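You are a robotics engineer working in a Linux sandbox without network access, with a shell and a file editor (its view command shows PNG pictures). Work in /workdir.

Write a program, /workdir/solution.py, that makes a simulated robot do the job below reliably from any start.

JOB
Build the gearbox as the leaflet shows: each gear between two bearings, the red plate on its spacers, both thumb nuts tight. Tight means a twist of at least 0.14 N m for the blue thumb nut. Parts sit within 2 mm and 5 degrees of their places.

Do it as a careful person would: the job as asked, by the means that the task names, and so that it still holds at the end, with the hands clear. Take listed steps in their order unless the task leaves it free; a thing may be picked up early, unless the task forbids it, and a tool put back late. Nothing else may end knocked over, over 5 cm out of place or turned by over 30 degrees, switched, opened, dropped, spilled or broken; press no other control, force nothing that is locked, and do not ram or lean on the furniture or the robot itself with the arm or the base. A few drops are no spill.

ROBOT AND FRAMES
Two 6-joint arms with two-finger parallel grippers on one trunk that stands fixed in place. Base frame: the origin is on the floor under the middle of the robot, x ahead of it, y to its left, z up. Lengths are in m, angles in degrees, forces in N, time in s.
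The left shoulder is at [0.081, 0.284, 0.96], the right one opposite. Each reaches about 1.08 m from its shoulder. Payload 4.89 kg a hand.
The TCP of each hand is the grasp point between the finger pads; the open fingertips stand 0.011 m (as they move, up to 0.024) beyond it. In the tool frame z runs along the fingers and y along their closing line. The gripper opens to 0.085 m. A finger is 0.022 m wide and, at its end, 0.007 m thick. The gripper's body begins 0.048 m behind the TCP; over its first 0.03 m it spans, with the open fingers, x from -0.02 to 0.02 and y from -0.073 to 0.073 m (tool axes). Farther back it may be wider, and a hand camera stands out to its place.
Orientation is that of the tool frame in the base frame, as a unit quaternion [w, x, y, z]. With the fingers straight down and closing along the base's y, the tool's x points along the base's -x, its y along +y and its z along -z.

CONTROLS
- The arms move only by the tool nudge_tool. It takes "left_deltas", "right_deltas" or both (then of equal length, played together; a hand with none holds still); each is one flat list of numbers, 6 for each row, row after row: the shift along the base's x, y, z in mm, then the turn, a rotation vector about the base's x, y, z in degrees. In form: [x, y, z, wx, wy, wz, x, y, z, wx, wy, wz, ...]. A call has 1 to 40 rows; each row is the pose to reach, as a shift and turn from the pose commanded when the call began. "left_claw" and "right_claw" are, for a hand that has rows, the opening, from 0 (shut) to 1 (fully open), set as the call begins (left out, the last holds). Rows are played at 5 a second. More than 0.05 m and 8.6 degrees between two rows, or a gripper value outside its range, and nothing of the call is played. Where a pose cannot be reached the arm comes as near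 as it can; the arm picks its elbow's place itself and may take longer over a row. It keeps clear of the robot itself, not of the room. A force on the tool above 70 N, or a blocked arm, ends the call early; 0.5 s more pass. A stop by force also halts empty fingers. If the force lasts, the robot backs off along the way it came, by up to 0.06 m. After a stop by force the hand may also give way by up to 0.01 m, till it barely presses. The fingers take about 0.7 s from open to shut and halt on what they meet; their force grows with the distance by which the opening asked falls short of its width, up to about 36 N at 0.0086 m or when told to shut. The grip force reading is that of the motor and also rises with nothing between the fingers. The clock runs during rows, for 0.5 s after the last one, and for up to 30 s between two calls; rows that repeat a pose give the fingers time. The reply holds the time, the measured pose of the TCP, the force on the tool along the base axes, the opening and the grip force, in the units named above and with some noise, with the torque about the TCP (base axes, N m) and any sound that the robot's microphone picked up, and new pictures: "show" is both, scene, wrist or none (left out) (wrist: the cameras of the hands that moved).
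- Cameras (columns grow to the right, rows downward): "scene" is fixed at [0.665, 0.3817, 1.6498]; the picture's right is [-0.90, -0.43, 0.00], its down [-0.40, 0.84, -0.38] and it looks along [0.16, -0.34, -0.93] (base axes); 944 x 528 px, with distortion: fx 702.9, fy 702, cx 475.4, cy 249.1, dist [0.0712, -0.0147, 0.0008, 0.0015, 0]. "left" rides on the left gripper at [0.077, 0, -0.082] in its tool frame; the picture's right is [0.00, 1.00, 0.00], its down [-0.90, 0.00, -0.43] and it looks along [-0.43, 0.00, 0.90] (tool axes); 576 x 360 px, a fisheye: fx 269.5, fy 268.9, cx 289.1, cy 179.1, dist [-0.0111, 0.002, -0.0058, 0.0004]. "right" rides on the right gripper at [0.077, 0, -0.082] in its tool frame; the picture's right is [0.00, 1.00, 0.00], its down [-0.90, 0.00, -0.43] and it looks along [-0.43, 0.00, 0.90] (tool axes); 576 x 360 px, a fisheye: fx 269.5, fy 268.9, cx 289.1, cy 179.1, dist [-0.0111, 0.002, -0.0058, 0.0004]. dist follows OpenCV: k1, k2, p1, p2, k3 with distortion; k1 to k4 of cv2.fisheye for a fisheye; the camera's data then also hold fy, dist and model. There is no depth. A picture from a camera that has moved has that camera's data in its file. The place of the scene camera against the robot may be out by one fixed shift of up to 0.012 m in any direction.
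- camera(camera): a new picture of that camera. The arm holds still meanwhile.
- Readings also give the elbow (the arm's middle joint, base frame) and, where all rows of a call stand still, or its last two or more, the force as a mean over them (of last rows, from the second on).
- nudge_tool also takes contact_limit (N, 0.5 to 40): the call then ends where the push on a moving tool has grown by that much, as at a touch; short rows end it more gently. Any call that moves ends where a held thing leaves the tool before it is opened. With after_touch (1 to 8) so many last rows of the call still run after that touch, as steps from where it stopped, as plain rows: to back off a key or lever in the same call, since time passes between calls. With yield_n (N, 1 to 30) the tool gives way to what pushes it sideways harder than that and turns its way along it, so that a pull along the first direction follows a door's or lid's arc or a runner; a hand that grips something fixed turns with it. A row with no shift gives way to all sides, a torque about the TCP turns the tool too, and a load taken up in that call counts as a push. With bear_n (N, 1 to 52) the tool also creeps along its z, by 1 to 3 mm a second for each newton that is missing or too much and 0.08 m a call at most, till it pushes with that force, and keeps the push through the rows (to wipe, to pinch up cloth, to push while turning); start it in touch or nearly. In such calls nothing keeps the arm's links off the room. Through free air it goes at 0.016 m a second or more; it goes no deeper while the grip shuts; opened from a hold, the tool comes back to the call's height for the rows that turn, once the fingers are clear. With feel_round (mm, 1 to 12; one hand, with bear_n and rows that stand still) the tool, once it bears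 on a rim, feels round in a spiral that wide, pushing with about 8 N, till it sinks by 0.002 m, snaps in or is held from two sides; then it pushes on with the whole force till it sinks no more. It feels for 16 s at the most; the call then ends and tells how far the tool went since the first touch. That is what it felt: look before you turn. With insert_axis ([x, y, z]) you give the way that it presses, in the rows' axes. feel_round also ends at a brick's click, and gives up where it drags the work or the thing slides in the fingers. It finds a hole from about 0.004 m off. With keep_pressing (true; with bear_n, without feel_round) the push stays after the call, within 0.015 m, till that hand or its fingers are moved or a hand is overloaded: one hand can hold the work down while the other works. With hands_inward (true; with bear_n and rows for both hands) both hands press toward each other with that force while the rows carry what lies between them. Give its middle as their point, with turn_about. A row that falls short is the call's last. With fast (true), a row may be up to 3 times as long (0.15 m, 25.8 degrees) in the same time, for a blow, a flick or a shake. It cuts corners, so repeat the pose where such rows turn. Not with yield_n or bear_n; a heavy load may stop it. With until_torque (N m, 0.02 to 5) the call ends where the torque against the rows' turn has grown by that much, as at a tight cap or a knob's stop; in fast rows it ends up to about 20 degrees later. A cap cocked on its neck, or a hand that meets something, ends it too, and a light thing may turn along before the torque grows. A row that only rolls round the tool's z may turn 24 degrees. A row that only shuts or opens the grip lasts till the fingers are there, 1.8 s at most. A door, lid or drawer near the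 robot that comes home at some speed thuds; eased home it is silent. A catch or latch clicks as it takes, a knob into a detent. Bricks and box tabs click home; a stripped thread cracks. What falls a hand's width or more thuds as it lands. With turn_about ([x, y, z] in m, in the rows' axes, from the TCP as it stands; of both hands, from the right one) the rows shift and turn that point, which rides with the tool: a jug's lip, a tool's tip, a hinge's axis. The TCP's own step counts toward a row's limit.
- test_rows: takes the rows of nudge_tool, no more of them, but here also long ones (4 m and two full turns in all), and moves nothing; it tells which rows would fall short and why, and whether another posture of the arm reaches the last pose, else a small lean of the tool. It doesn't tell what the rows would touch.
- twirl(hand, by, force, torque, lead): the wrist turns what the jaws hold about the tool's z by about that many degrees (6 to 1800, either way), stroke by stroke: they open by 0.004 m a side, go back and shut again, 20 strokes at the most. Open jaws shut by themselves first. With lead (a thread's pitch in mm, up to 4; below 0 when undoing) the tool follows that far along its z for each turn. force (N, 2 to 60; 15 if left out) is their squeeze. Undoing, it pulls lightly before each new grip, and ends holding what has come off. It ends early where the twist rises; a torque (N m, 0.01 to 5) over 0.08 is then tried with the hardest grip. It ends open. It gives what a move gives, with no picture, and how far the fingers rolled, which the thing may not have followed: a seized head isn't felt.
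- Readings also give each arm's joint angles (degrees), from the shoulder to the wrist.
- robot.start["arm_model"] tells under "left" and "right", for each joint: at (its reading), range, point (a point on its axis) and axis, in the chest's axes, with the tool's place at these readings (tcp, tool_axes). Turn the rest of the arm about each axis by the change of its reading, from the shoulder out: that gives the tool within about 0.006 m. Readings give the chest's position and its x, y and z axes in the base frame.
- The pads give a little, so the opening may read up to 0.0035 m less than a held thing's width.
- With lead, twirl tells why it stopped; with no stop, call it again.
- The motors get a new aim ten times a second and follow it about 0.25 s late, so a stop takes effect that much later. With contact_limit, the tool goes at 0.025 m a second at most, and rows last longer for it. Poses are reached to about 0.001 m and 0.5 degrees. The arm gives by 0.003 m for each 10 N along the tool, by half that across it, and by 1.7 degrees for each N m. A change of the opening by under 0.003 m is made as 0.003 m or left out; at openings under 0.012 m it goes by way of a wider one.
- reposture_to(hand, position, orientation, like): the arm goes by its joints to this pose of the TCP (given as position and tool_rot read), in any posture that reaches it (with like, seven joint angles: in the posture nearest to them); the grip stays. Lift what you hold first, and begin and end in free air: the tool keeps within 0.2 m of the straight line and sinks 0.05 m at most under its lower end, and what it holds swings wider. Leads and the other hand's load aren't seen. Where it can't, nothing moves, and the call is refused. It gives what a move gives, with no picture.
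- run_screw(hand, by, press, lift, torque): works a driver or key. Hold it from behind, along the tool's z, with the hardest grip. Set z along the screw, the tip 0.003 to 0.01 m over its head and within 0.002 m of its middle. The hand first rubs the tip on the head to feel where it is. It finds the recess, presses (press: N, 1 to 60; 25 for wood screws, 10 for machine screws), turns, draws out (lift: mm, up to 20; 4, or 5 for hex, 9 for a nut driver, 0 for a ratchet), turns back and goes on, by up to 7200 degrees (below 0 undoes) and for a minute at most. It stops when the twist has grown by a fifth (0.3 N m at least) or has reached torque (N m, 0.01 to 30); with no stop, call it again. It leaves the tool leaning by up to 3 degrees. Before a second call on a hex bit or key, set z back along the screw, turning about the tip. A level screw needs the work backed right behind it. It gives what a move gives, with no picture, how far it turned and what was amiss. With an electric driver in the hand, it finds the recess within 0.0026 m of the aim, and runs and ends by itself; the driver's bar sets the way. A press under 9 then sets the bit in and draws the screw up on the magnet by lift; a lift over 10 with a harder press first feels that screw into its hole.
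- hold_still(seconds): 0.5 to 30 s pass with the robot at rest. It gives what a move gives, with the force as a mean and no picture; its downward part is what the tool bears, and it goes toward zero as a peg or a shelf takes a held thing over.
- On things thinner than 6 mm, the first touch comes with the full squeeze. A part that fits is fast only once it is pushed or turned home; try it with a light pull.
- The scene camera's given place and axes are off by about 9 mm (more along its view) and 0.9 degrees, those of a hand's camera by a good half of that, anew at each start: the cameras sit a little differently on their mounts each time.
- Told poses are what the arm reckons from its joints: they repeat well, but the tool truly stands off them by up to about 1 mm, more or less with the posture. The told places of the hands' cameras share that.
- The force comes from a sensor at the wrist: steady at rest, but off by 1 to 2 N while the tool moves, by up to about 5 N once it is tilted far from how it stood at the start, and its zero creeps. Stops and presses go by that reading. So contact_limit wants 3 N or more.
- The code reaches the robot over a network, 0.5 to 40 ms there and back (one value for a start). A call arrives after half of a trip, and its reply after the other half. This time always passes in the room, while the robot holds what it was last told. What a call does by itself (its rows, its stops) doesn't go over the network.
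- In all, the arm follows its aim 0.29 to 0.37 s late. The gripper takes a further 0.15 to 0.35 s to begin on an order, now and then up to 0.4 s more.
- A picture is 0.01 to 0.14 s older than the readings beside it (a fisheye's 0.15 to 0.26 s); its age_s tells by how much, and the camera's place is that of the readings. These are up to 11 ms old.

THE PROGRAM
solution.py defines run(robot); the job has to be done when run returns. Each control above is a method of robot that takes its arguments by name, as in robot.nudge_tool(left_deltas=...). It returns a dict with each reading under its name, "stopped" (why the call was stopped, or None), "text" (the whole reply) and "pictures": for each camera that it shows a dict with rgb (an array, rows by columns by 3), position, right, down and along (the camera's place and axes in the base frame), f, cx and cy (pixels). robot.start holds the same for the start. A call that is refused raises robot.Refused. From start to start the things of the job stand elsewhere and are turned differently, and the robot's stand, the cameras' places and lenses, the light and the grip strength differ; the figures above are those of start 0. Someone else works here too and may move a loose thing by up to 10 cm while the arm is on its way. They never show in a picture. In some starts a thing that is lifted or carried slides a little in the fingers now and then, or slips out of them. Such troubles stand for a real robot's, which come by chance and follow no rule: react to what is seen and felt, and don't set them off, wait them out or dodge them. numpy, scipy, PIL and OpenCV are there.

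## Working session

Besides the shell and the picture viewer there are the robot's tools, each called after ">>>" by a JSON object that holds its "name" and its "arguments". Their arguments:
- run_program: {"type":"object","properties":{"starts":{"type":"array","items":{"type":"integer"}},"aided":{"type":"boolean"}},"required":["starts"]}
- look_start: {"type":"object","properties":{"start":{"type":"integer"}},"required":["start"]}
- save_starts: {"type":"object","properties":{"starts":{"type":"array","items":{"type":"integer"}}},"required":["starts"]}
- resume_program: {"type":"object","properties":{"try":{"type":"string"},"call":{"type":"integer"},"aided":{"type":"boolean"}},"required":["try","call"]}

Start 0 reads:
t: 0.0
left_position: [0.642, 0.3729, 0.9935]
left_tool_rot: [0.0, 0.0, 1.0, 0.0]
left_ft_force: [0.0, 0.0, 0.0]
left_wrist_torque: [0.0, 0.0, 0.0]
left_finger_gap: 0.0851
left_grip_force: 0.1
left_joint angles: [-8.6, 13.8, 0.0, 96.8, 110.5, 90.0, -8.6]
left_elbow: [0.161, 0.4279, 1.373]
right_position: [0.5463, -0.1283, 1.0202]
right_tool_rot: [0.001, 0.001, 1.0, 0.0]
right_ft_force: [0.0, 0.0, 0.0]
right_wrist_torque: [0.0, 0.0, 0.0]
right_finger_gap: 0.0851
right_grip_force: 0.0
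right_joint angles: [17.3, 10.3, 0.0, 96.9, 107.3, 90.0, 17.3]
right_elbow: [0.1309, -0.391, 1.378]
chest position: [-0.0001, 0.0001, 0.9601]
chest axes: [[1.0, 0.0, 0.0], [0.0, 1.0, 0.0], [0.0, 0.0, 1.0]]
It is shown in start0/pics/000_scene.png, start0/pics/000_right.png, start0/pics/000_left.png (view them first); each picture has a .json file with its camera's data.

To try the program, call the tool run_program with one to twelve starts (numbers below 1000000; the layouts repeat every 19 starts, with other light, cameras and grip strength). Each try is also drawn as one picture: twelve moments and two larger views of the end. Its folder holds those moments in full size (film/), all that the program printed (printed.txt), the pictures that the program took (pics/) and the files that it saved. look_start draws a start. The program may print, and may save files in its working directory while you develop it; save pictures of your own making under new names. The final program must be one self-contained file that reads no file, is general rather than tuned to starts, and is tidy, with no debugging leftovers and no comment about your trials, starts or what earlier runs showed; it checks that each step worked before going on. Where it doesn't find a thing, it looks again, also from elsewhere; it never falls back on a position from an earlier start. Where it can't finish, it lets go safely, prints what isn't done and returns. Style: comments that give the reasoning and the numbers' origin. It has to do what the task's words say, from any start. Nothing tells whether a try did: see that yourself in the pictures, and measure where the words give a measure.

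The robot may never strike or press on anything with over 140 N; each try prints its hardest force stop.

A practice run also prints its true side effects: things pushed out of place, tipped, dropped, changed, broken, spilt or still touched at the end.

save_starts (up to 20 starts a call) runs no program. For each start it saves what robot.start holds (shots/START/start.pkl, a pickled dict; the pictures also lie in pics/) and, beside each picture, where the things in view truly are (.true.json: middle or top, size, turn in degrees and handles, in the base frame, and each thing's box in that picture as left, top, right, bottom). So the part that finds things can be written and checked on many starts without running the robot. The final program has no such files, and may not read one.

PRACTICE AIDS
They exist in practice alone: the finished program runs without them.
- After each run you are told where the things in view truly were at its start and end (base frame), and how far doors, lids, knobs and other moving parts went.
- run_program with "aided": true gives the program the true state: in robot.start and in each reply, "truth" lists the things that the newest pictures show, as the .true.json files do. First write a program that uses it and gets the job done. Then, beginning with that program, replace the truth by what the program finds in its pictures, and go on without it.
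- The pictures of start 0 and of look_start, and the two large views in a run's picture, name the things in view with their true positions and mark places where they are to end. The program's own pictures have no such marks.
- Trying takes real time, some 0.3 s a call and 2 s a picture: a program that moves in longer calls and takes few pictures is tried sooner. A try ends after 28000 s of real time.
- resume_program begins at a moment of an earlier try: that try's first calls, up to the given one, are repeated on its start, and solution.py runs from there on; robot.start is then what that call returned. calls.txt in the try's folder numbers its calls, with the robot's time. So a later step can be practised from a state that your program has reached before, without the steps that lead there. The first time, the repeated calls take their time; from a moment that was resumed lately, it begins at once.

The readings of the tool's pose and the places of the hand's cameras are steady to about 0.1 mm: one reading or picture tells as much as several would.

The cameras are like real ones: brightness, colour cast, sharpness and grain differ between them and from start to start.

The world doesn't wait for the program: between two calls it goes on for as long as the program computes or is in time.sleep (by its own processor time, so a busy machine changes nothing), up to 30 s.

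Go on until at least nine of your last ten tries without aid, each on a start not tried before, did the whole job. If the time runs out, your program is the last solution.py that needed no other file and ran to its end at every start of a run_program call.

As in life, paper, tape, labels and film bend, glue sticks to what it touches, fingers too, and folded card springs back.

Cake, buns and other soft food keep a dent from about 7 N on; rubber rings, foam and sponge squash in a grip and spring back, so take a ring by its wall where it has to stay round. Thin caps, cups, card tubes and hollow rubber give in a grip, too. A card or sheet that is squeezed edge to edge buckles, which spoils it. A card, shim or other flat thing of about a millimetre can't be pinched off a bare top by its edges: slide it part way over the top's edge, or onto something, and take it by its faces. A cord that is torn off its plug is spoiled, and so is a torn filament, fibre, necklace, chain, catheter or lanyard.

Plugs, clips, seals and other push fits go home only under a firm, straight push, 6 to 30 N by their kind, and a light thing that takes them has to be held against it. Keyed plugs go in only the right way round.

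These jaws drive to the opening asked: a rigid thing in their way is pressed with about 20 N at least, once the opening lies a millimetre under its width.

```bash
cd /workdir; ls -laR . | head -50; cat start0/pics/*.json; nproc; free -g; python3 -c "import cv2, numpy, scipy; print(cv2.__version__, numpy.__version__, scipy.__version__)"; pip list 2>/dev/null
```

```text
.:
total 16
drwxr-xr-x  4 agent agent 4096 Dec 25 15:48 .
drwxr-xr-x 22 root  root  4096 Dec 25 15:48 ..
drwxr-xr-x  2 agent agent 4096 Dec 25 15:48 pics
drwxr-xr-x  3 agent agent 4096 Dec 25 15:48 start0

./pics:
total 8
drwxr-xr-x 2 agent agent 4096 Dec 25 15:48 .
drwxr-xr-x 4 agent agent 4096 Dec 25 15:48 ..

./start0:
total 12
drwxr-xr-x 3 agent agent 4096 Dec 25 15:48 .
drwxr-xr-x 4 agent agent 4096 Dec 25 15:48 ..
drwxr-xr-x 2 agent agent 4096 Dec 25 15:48 pics

./start0/pics:
total 1296
drwxr-xr-x 2 agent agent   4096 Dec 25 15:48 .
drwxr-xr-x 3 agent agent   4096 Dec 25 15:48 ..
-rw-r--r-- 1 agent agent    272 Jan  1  1970 000_left.json
-rw-r--r-- 1 agent agent 255961 Jan  1  1970 000_left.png
-rw-r--r-- 1 agent agent    274 Jan  1  1970 000_right.json
-rw-r--r-- 1 agent agent 313627 Jan  1  1970 000_right.png
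-rw-r--r-- 1 agent agent    276 Jan  1  1970 000_scene.json
-rw-r--r-- 1 agent agent 729739 Jan  1  1970 000_scene.png
{"position": [0.5649, 0.3728, 1.0757], "right": [-0.0017, 1.0, -0.001], "down": [0.9027, 0.0019, 0.4302], "along": [0.4302, -0.0002, -0.9027], "f": 269.5, "cx": 289.1, "cy": 179.1, "fy": 268.9, "dist": [-0.0111, 0.002, -0.0058, 0.0004], "model": "fisheye", "age_s": 0.213}{"position": [0.4687, -0.1287, 1.1018], "right": [-0.0003, 1.0, -0.0006], "down": [0.9023, 0.0004, 0.4311], "along": [0.4311, -0.0004, -0.9023], "f": 269.5, "cx": 289.1, "cy": 179.1, "fy": 268.9, "dist": [-0.0111, 0.002, -0.0058, 0.0004], "model": "fisheye", "age_s": 0.227}{"position": [0.665, 0.3817, 1.6498], "right": [-0.9026, -0.4305, 0.0], "down": [-0.3988, 0.8361, -0.3768], "along": [0.1622, -0.3401, -0.9263], "f": 702.9, "cx": 475.4, "cy": 249.1, "fy": 702.0, "dist": [0.0712, -0.0147, 0.0008, 0.0015, 0], "model": "radial", "age_s": 0.038}2
               total        used        free      shared  buff/cache   available
Mem:               3           0           3           0           0           3
Swap:              0           0           0
4.12.0 2.3.5 1.16.1
```

View /workdir/start0/pics/000_scene.png

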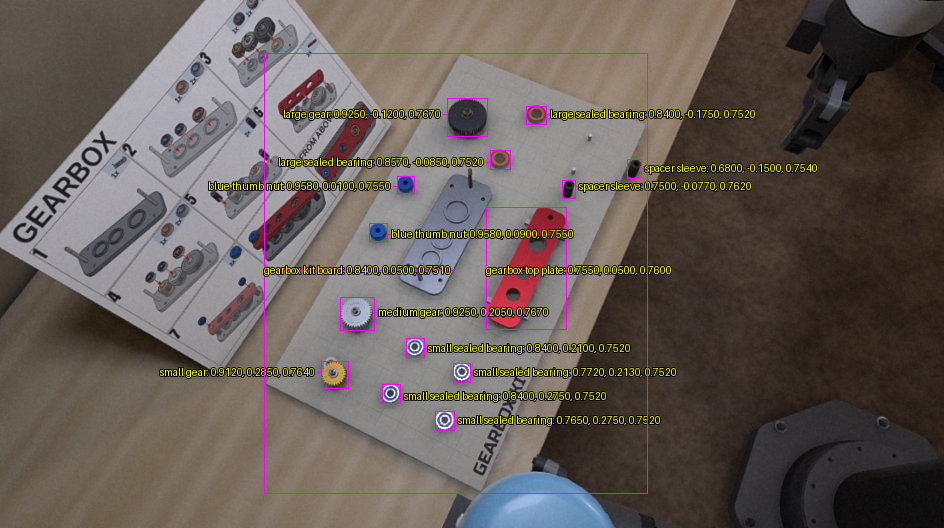

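View /workdir/start0/pics/000_right.png

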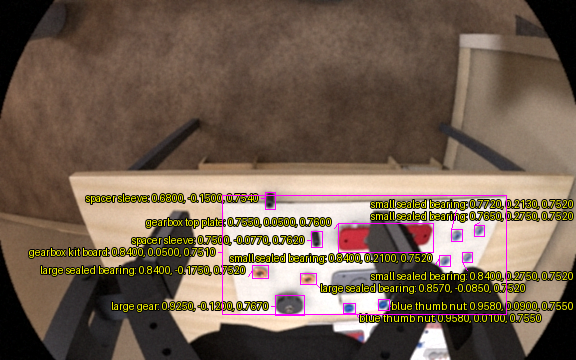

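View /workdir/start0/pics/000_left.png

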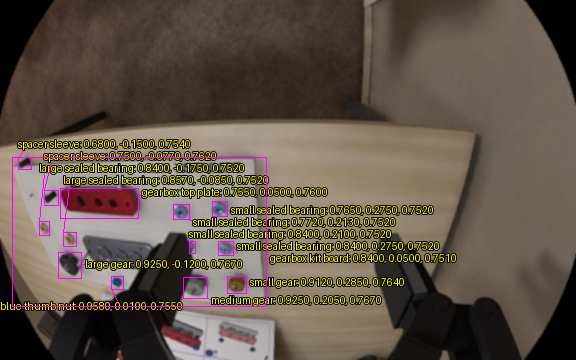

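>>> {"name": "save_starts", "arguments": {"starts": [0,1,2,3,4,5,6,7,8,9,10,11,12,13,14,15,16,17,18]}}

```text
shots/0: start.pkl, pics/000_scene.true.json, pics/000_right.true.json, pics/000_left.true.json
shots/1: start.pkl, pics/000_scene.true.json, pics/000_right.true.json, pics/000_left.true.json
shots/2: start.pkl, pics/000_scene.true.json, pics/000_right.true.json, pics/000_left.true.json
shots/3: start.pkl, pics/000_scene.true.json, pics/000_right.true.json, pics/000_left.true.json
shots/4: start.pkl, pics/000_scene.true.json, pics/000_right.true.json, pics/000_left.true.json
shots/5: start.pkl, pics/000_scene.true.json, pics/000_right.true.json, pics/000_left.true.json
shots/6: start.pkl, pics/000_scene.true.json, pics/000_right.true.json, pics/000_left.true.json
shots/7: start.pkl, pics/000_scene.true.json, pics/000_right.true.json, pics/000_left.true.json
shots/8: start.pkl, pics/000_scene.true.json, pics/000_right.true.json, pics/000_left.true.json
shots/9: start.pkl, pics/000_scene.true.json, pics/000_right.true.json, pics/000_left.true.json
shots/10: start.pkl, pics/000_scene.true.json, pics/000_right.true.json, pics/000_left.true.json
shots/11: start.pkl, pics/000_scene.true.json, pics/000_right.true.json, pics/000_left.true.json
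shots/12: start.pkl, pics/000_scene.true.json, pics/000_right.true.json, pics/000_left.true.json
shots/13: start.pkl, pics/000_scene.true.json, pics/000_right.true.json, pics/000_left.true.json
shots/14: start.pkl, pics/000_scene.true.json, pics/000_right.true.json, pics/000_left.true.json
shots/15: start.pkl, pics/000_scene.true.json, pics/000_right.true.json, pics/000_left.true.json
shots/16: start.pkl, pics/000_scene.true.json, pics/000_right.true.json, pics/000_left.true.json
shots/17: start.pkl, pics/000_scene.true.json, pics/000_right.true.json, pics/000_left.true.json
shots/18: start.pkl, pics/000_scene.true.json, pics/000_right.true.json, pics/000_left.true.json
```

```bash
cd /workdir; ls shots/0 shots/0/pics; cat shots/0/pics/000_scene.true.json; echo; python3 -c "
import pickle
d=pickle.load(open('shots/0/start.pkl','rb'))
for k,v in d.items():
    if k=='pictures':
        for c,p in v.items(): print(c,{a:(b if a!='rgb' else b.shape) for a,b in p.items()})
    else: print(k,':',v)
"
```

```text
shots/0:
pics
start.pkl

shots/0/pics:
000_left.json
000_left.png
000_left.true.json
000_right.json
000_right.png
000_right.true.json
000_scene.json
000_scene.png
000_scene.true.json
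{"time_s": 0.0, "things": [{"name": "small sealed bearing", "centre": [0.84, 0.275, 0.752], "size": [0.022, 0.022, 0.008], "yaw": -90.0, "tilt": 0, "foot_top_z": [0.748, 0.756], "box": [382, 384, 400, 403]}, {"name": "small sealed bearing", "centre": [0.84, 0.21, 0.752], "size": [0.022, 0.022, 0.008], "yaw": -90.0, "tilt": 0, "foot_top_z": [0.748, 0.756], "box": [406, 338, 424, 357]}, {"name": "small gear", "centre": [0.912, 0.285, 0.764], "size": [0.027, 0.027, 0.032], "yaw": 131.0, "tilt": 0, "foot_top_z": [0.748, 0.78], "box": [321, 361, 348, 388]}, {"name": "small sealed bearing", "centre": [0.765, 0.275, 0.752], "size": [0.022, 0.022, 0.008], "yaw": -90.0, "tilt": 0, "foot_top_z": [0.748, 0.756], "box": [435, 411, 454, 430]}, {"name": "small sealed bearing", "centre": [0.772, 0.213, 0.752], "size": [0.022, 0.022, 0.008], "yaw": -100.0, "tilt": 0, "foot_top_z": [0.748, 0.756], "box": [453, 363, 470, 382]}, {"name": "medium gear", "centre": [0.925, 0.205, 0.767], "size": [0.037, 0.037, 0.032], "yaw": -90.0, "tilt": 0, "foot_top_z": [0.751, 0.783], "box": [340, 297, 374, 330]}, {"name": "large sealed bearing", "centre": [0.857, -0.085, 0.752], "size": [0.028, 0.028, 0.008], "yaw": 77.0, "tilt": 0, "foot_top_z": [0.748, 0.756], "box": [490, 150, 510, 169]}, {"name": "large sealed bearing", "centre": [0.84, -0.175, 0.752], "size": [0.028, 0.028, 0.008], "yaw": -90.0, "tilt": 0, "foot_top_z": [0.748, 0.756], "box": [526, 106, 546, 124]}, {"name": "large gear", "centre": [0.925, -0.12, 0.767], "size": [0.053, 0.053, 0.032], "yaw": -90.0, "tilt": 0, "foot_top_z": [0.751, 0.783], "box": [447, 98, 487, 136]}, {"name": "gearbox top plate", "centre": [0.755, 0.05, 0.76], "size": [0.176, 0.044, 0.009], "yaw": -90.0, "tilt": 0, "foot_top_z": [0.756, 0.765], "box": [486, 207, 566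, 329]}, {"name": "spacer sleeve", "centre": [0.75, -0.077, 0.762], "size": [0.014, 0.014, 0.028], "yaw": 57.0, "tilt": 0, "foot_top_z": [0.748, 0.776], "box": [562, 180, 575, 198]}, {"name": "spacer sleeve", "centre": [0.68, -0.15, 0.754], "size": [0.014, 0.014, 0.028], "yaw": 163.0, "tilt": 0, "foot_top_z": [0.74, 0.768], "box": [627, 159, 641, 178]}, {"name": "blue thumb nut", "centre": [0.958, 0.09, 0.755], "size": [0.022, 0.022, 0.014], "yaw": -90.0, "tilt": 0, "foot_top_z": [0.748, 0.762], "box": [369, 223, 387, 241]}, {"name": "blue thumb nut", "centre": [0.958, 0.01, 0.755], "size": [0.022, 0.022, 0.014], "yaw": -90.0, "tilt": 0, "foot_top_z": [0.748, 0.762], "box": [397, 176, 414, 193]}, {"name": "gearbox kit board", "centre": [0.84, 0.05, 0.751], "size": [0.56, 0.3, 0.022], "yaw": -90.0, "tilt": 0, "foot_top_z": [0.74, 0.762], "box": [264, 53, 647, 493]}]}
stopped : None
text : t: 0.0
left_position: [0.642, 0.3729, 0.9935]
left_tool_rot: [0.0, 0.0, 1.0, 0.0]
left_ft_force: [0.0, 0.0, 0.0]
left_wrist_torque: [0.0, 0.0, 0.0]
left_finger_gap: 0.0851
left_grip_force: 0.1
left_joint angles: [-8.6, 13.8, 0.0, 96.8, 110.5, 90.0, -8.6]
left_elbow: [0.161, 0.4279, 1.373]
right_position: [0.5463, -0.1283, 1.0202]
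right_tool_rot: [0.001, 0.001, 1.0, 0.0]
right_ft_force: [0.0, 0.0, 0.0]
right_wrist_torque: [0.0, 0.0, 0.0]
right_finger_gap: 0.0851
right_grip_force: 0.0
right_joint angles: [17.3, 10.3, 0.0, 96.9, 107.3, 90.0, 17.3]
right_elbow: [0.1309, -0.391, 1.378]
chest position: [-0.0001, 0.0001, 0.9601]
chest axes: [[1.0, 0.0, 0.0], [0.0, 1.0, 0.0], [0.0, 0.0, 1.0]]
t : 0.0
left_position : [0.642, 0.3729, 0.9935]
left_tool_rot : [0.0, 0.0, 1.0, 0.0]
left_ft_force : [0.0, 0.0, 0.0]
left_wrist_torque : [0.0, 0.0, 0.0]
left_finger_gap : 0.0851
left_grip_force : 0.1
left_joint angles : [-8.6, 13.8, 0.0, 96.8, 110.5, 90.0, -8.6]
left_elbow : [0.161, 0.4279, 1.373]
right_position : [0.5463, -0.1283, 1.0202]
right_tool_rot : [0.001, 0.001, 1.0, 0.0]
right_ft_force : [0.0, 0.0, 0.0]
right_wrist_torque : [0.0, 0.0, 0.0]
right_finger_gap : 0.0851
right_grip_force : 0.0
right_joint angles : [17.3, 10.3, 0.0, 96.9, 107.3, 90.0, 17.3]
right_elbow : [0.1309, -0.391, 1.378]
chest position : [-0.0001, 0.0001, 0.9601]
chest axes : [[1.0, 0.0, 0.0], [0.0, 1.0, 0.0], [0.0, 0.0, 1.0]]
scene {'position': array([0.665 , 0.3817, 1.6498]), 'right': array([-0.9026, -0.4305,  0.    ]), 'down': array([-0.3988,  0.8361, -0.3768]), 'along': array([ 0.1622, -0.3401, -0.9263]), 'f': 702.9, 'cx': 475.4, 'cy': 249.1, 'fy': 702.0, 'dist': array([ 0.0712, -0.0147,  0.0008,  0.0015,  0.    ]), 'model': 'radial', 'age_s': 0.038, 'rgb': (528, 944, 3)}
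right {'position': array([ 0.4687, -0.1287,  1.1018]), 'right': array([-3.e-04,  1.e+00, -6.e-04]), 'down': array([9.023e-01, 4.000e-04, 4.311e-01]), 'along': array([ 4.311e-01, -4.000e-04, -9.023e-01]), 'f': 269.5, 'cx': 289.1, 'cy': 179.1, 'fy': 268.9, 'dist': array([-0.0111,  0.002 , -0.0058,  0.0004]), 'model': 'fisheye', 'age_s': 0.227, 'rgb': (360, 576, 3)}
left {'position': array([0.5649, 0.3728, 1.0757]), 'right': array([-0.0017,  1.    , -0.001 ]), 'down': array([0.9027, 0.0019, 0.4302]), 'along': array([ 4.302e-01, -2.000e-04, -9.027e-01]), 'f': 269.5, 'cx': 289.1, 'cy': 179.1, 'fy': 268.9, 'dist': array([-0.0111,  0.002 , -0.0058,  0.0004]), 'model': 'fisheye', 'age_s': 0.213, 'rgb': (360, 576, 3)}
arm_model : {'left': {'at': [-8.64, 13.75, 0.0, 96.75, 110.51, 90.0, -8.63], 'range': [[-170.0, 170.0], [-95.0, 112.0], [0.0, 0.0], [2.0, 164.0], [-66.0, 273.0], [-170.0, 170.0], [-175.0, 175.0]], 'point': [[0.06, 0.42, 0.0], [0.0807, 0.2836, 0.0], [0.0807, 0.2836, 0.0], [0.1609, 0.4283, 0.4128], [0.5239, 0.4835, 0.2755], [0.543, 0.3579, 0.2755], [0.6419, 0.3729, 0.1755]], 'axis': [[0.0, 0.0, -1.0], [-0.1503, 0.9886, 0.0], [0.0, 0.0, 0.0], [-0.1503, 0.9886, 0.0], [0.1503, -0.9886, 0.0], [0.9886, 0.1503, 0.0001], [-0.0001, 0.0, 1.0]], 'slides': [False, False, False, False, False, False, False], 'tcp': [0.6419, 0.3729, 0.0335], 'tool_axes': [[-1.0, -0.0003, -0.0001], [-0.0003, 1.0, 0.0], [0.0001, 0.0, -1.0]]}, 'right': {'at': [17.27, 10.32, 0.0, 96.89, 107.29, 89.99, 17.33], 'range': [[-170.0, 170.0], [-95.0, 112.0], [0.0, 0.0], [2.0, 164.0], [-66.0, 273.0], [-170.0, 170.0], [-175.0, 175.0]], 'point': [[0.06, -0.42, 0.0], [0.019, -0.2882, 0.0], [0.019, -0.2882, 0.0], [0.1307, -0.3907, 0.4181], [0.4882, -0.2796, 0.3021], [0.4505, -0.1583, 0.3021], [0.5461, -0.1285, 0.2022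]], 'axis': [[0.0, 0.0, 1.0], [-0.2968, 0.9549, 0.0], [0.0, 0.0, 0.0], [-0.2968, 0.9549, 0.0], [0.2968, -0.9549, 0.0], [-0.9549, -0.2968, -0.0013], [0.0012, 0.0006, -1.0]], 'slides': [False, False, False, False, False, False, False], 'tcp': [0.5463, -0.1285, 0.0602], 'tool_axes': [[-1.0, 0.0011, -0.0012], [0.0011, 1.0, 0.0006], [0.0012, 0.0006, -1.0]]}}
```

View /workdir/shots/0/pics/000_scene.png

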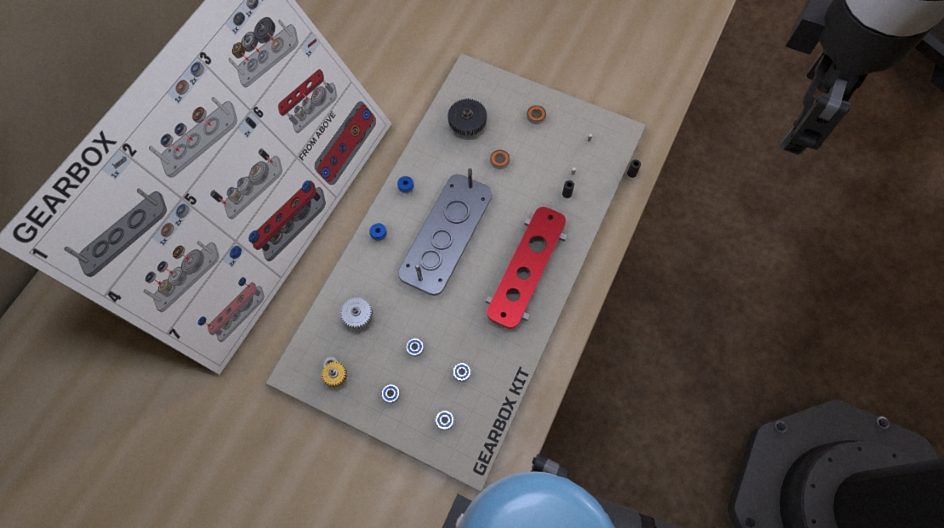

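```bash
cd /workdir; mkdir -p v; python3 -c "
import cv2, numpy as np
im=cv2.imread('shots/0/pics/000_scene.png')
src=np.float32([[0,245],[300,-110],[392,128],[220,375]])
cv2.imwrite('v/a.png',cv2.resize(im[40:500,250:660],None,fx=3,fy=3,interpolation=cv2.INTER_CUBIC))
cv2.imwrite('v/b.png',cv2.resize(im[0:390,0:400],None,fx=3.5,fy=3.5,interpolation=cv2.INTER_CUBIC))
ims=[cv2.imread(f'shots/{i}/pics/000_scene.png') for i in range(1,19)]
for k in range(3):
    r=[np.hstack(ims[k*6+j*2:k*6+j*2+2]) for j in range(3)]
    cv2.imwrite(f'v/m{k}.png',np.vstack(r))
"
python3 -c "
import json
for i in range(19):
    d=json.load(open(f'/workdir/shots/{i}/pics/000_scene.true.json'))
    print(i)
    for t in sorted(d['things'],key=lambda t:t['name']):
        if i<4 or 'board' in t['name']: print('   ',t['name'],t['centre'],t['size'],t['yaw'],t['tilt'],t['foot_top_z'], [k for k in t if k not in ('name','centre','size','yaw','tilt','foot_top_z','box')])
"
```

```text
0
    blue thumb nut [0.958, 0.09, 0.755] [0.022, 0.022, 0.014] -90.0 0 [0.748, 0.762] []
    blue thumb nut [0.958, 0.01, 0.755] [0.022, 0.022, 0.014] -90.0 0 [0.748, 0.762] []
    gearbox kit board [0.84, 0.05, 0.751] [0.56, 0.3, 0.022] -90.0 0 [0.74, 0.762] []
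    gearbox top plate [0.755, 0.05, 0.76] [0.176, 0.044, 0.009] -90.0 0 [0.756, 0.765] []
    large gear [0.925, -0.12, 0.767] [0.053, 0.053, 0.032] -90.0 0 [0.751, 0.783] []
    large sealed bearing [0.857, -0.085, 0.752] [0.028, 0.028, 0.008] 77.0 0 [0.748, 0.756] []
    large sealed bearing [0.84, -0.175, 0.752] [0.028, 0.028, 0.008] -90.0 0 [0.748, 0.756] []
    medium gear [0.925, 0.205, 0.767] [0.037, 0.037, 0.032] -90.0 0 [0.751, 0.783] []
    small gear [0.912, 0.285, 0.764] [0.027, 0.027, 0.032] 131.0 0 [0.748, 0.78] []
    small sealed bearing [0.84, 0.275, 0.752] [0.022, 0.022, 0.008] -90.0 0 [0.748, 0.756] []
    small sealed bearing [0.84, 0.21, 0.752] [0.022, 0.022, 0.008] -90.0 0 [0.748, 0.756] []
    small sealed bearing [0.765, 0.275, 0.752] [0.022, 0.022, 0.008] -90.0 0 [0.748, 0.756] []
    small sealed bearing [0.772, 0.213, 0.752] [0.022, 0.022, 0.008] -100.0 0 [0.748, 0.756] []
    spacer sleeve [0.75, -0.077, 0.762] [0.014, 0.014, 0.028] 57.0 0 [0.748, 0.776] []
    spacer sleeve [0.68, -0.15, 0.754] [0.014, 0.014, 0.028] 163.0 0 [0.74, 0.768] []
1
    blue thumb nut [0.908, 0.04, 0.755] [0.022, 0.022, 0.014] -90.0 0 [0.748, 0.762] []
    blue thumb nut [0.903, -0.029, 0.755] [0.022, 0.022, 0.014] -57.0 0 [0.748, 0.762] []
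    gearbox base plate [0.825, 0.0, 0.777] [0.176, 0.066, 0.057] -90.0 0 [0.748, 0.805] []
    gearbox kit board [0.79, 0.0, 0.751] [0.56, 0.3, 0.022] -90.0 0 [0.74, 0.762] []
    gearbox top plate [0.705, 0.0, 0.76] [0.176, 0.044, 0.009] -90.0 0 [0.756, 0.765] []
    large gear [0.875, -0.17, 0.767] [0.053, 0.053, 0.032] -90.0 0 [0.751, 0.783] []
    large sealed bearing [0.79, -0.155, 0.752] [0.028, 0.028, 0.008] -90.0 0 [0.748, 0.756] []
    large sealed bearing [0.79, -0.225, 0.752] [0.028, 0.028, 0.008] -90.0 0 [0.748, 0.756] []
    medium gear [0.875, 0.155, 0.767] [0.037, 0.037, 0.032] -90.0 0 [0.751, 0.783] []
    small gear [0.875, 0.225, 0.767] [0.027, 0.027, 0.032] -90.0 0 [0.751, 0.783] []
    small sealed bearing [0.778, 0.236, 0.752] [0.022, 0.022, 0.008] -44.0 0 [0.748, 0.756] []
    small sealed bearing [0.79, 0.16, 0.752] [0.022, 0.022, 0.008] -90.0 0 [0.748, 0.756] []
    small sealed bearing [0.718, 0.243, 0.752] [0.022, 0.022, 0.008] -177.0 0 [0.748, 0.756] []
    small sealed bearing [0.715, 0.16, 0.752] [0.022, 0.022, 0.008] -90.0 0 [0.748, 0.756] []
    spacer sleeve [0.708, -0.12, 0.762] [0.014, 0.014, 0.028] -55.0 0 [0.748, 0.776] []
    spacer sleeve [0.645, -0.245, 0.762] [0.014, 0.014, 0.028] -128.0 0 [0.748, 0.776] []
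2
    blue thumb nut [0.958, 0.09, 0.755] [0.022, 0.022, 0.014] -90.0 0 [0.748, 0.762] []
    blue thumb nut [0.958, 0.01, 0.755] [0.022, 0.022, 0.014] -90.0 0 [0.748, 0.762] []
    gearbox top plate [0.755, 0.05, 0.76] [0.176, 0.044, 0.009] -90.0 0 [0.756, 0.765] []
    large gear [0.925, -0.12, 0.767] [0.053, 0.053, 0.032] -90.0 0 [0.751, 0.783] []
    large sealed bearing [0.832, -0.122, 0.752] [0.028, 0.028, 0.008] -157.0 0 [0.748, 0.756] []
    large sealed bearing [0.84, -0.175, 0.752] [0.028, 0.028, 0.008] -90.0 0 [0.748, 0.756] []
    medium gear [0.931, 0.192, 0.764] [0.037, 0.037, 0.032] 156.0 0 [0.748, 0.78] []
    small gear [0.925, 0.275, 0.767] [0.027, 0.027, 0.032] -90.0 0 [0.751, 0.783] []
    small sealed bearing [0.82, 0.259, 0.752] [0.022, 0.022, 0.008] 2.0 0 [0.748, 0.756] []
    small sealed bearing [0.84, 0.21, 0.752] [0.022, 0.022, 0.008] -90.0 0 [0.748, 0.756] []
    small sealed bearing [0.781, 0.27, 0.752] [0.022, 0.022, 0.008] 22.0 0 [0.748, 0.756] []
    small sealed bearing [0.765, 0.21, 0.752] [0.022, 0.022, 0.008] -90.0 0 [0.748, 0.756] []
    spacer sleeve [1.002, -0.014, 0.754] [0.014, 0.014, 0.028] -11.0 0 [0.74, 0.768] []
    spacer sleeve [0.883, -0.182, 0.762] [0.014, 0.014, 0.028] 43.0 0 [0.748, 0.776] []
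3
    blue thumb nut [0.908, 0.04, 0.755] [0.022, 0.022, 0.014] -90.0 0 [0.748, 0.762] []
    blue thumb nut [0.908, -0.04, 0.755] [0.022, 0.022, 0.014] -90.0 0 [0.748, 0.762] []
    gearbox base plate [0.825, 0.0, 0.777] [0.176, 0.066, 0.057] -90.0 0 [0.748, 0.805] []
    gearbox kit board [0.79, 0.0, 0.751] [0.56, 0.3, 0.022] -90.0 0 [0.74, 0.762] []
    gearbox top plate [0.705, 0.0, 0.76] [0.176, 0.044, 0.009] -90.0 0 [0.756, 0.765] []
    large gear [0.867, -0.192, 0.764] [0.053, 0.053, 0.032] 148.0 26 [0.736, 0.792] []
    large sealed bearing [0.79, -0.155, 0.752] [0.028, 0.028, 0.008] -90.0 0 [0.748, 0.756] []
    large sealed bearing [0.79, -0.225, 0.752] [0.028, 0.028, 0.008] -90.0 0 [0.748, 0.756] []
    medium gear [0.894, 0.135, 0.764] [0.037, 0.037, 0.032] -26.0 0 [0.748, 0.78] []
    small gear [0.875, 0.225, 0.767] [0.027, 0.027, 0.032] -90.0 0 [0.751, 0.783] []
    small sealed bearing [0.79, 0.225, 0.752] [0.022, 0.022, 0.008] -90.0 0 [0.748, 0.756] []
    small sealed bearing [0.783, 0.141, 0.752] [0.022, 0.022, 0.008] 100.0 0 [0.748, 0.756] []
    small sealed bearing [0.715, 0.225, 0.752] [0.022, 0.022, 0.008] -90.0 0 [0.748, 0.756] []
    small sealed bearing [0.715, 0.16, 0.752] [0.022, 0.022, 0.008] -90.0 0 [0.748, 0.756] []
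    spacer sleeve [0.669, -0.208, 0.762] [0.014, 0.014, 0.028] 42.0 0 [0.748, 0.776] []
    spacer sleeve [0.742, -0.142, 0.762] [0.014, 0.014, 0.028] -144.0 0 [0.748, 0.776] []
4
    gearbox kit board [0.79, 0.0, 0.751] [0.56, 0.3, 0.022] -90.0 0 [0.74, 0.762] []
5
    gearbox kit board [0.79, -0.05, 0.751] [0.56, 0.3, 0.022] -90.0 0 [0.74, 0.762] []
6
    gearbox kit board [0.79, -0.1, 0.751] [0.56, 0.3, 0.022] -90.0 0 [0.74, 0.762] []
7
8
    gearbox kit board [0.79, 0.05, 0.751] [0.56, 0.3, 0.022] -90.0 0 [0.74, 0.762] []
9
    gearbox kit board [0.79, -0.05, 0.751] [0.56, 0.3, 0.022] -90.0 0 [0.74, 0.762] []
10
11
    gearbox kit board [0.84, 0.05, 0.751] [0.56, 0.3, 0.022] -90.0 0 [0.74, 0.762] []
12
    gearbox kit board [0.79, 0.0, 0.751] [0.56, 0.3, 0.022] -90.0 0 [0.74, 0.762] []
13
    gearbox kit board [0.79, 0.1, 0.751] [0.56, 0.3, 0.022] -90.0 0 [0.74, 0.762] []
14
    gearbox kit board [0.84, 0.05, 0.751] [0.56, 0.3, 0.022] -90.0 0 [0.74, 0.762] []
15
    gearbox kit board [0.79, 0.1, 0.751] [0.56, 0.3, 0.022] -90.0 0 [0.74, 0.762] []
16
    gearbox kit board [0.79, 0.0, 0.751] [0.56, 0.3, 0.022] -90.0 0 [0.74, 0.762] []
17
    gearbox kit board [0.79, -0.1, 0.751] [0.56, 0.3, 0.022] -90.0 0 [0.74, 0.762] []
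18
    gearbox kit board [0.79, 0.05, 0.751] [0.56, 0.3, 0.022] -90.0 0 [0.74, 0.762] []
```

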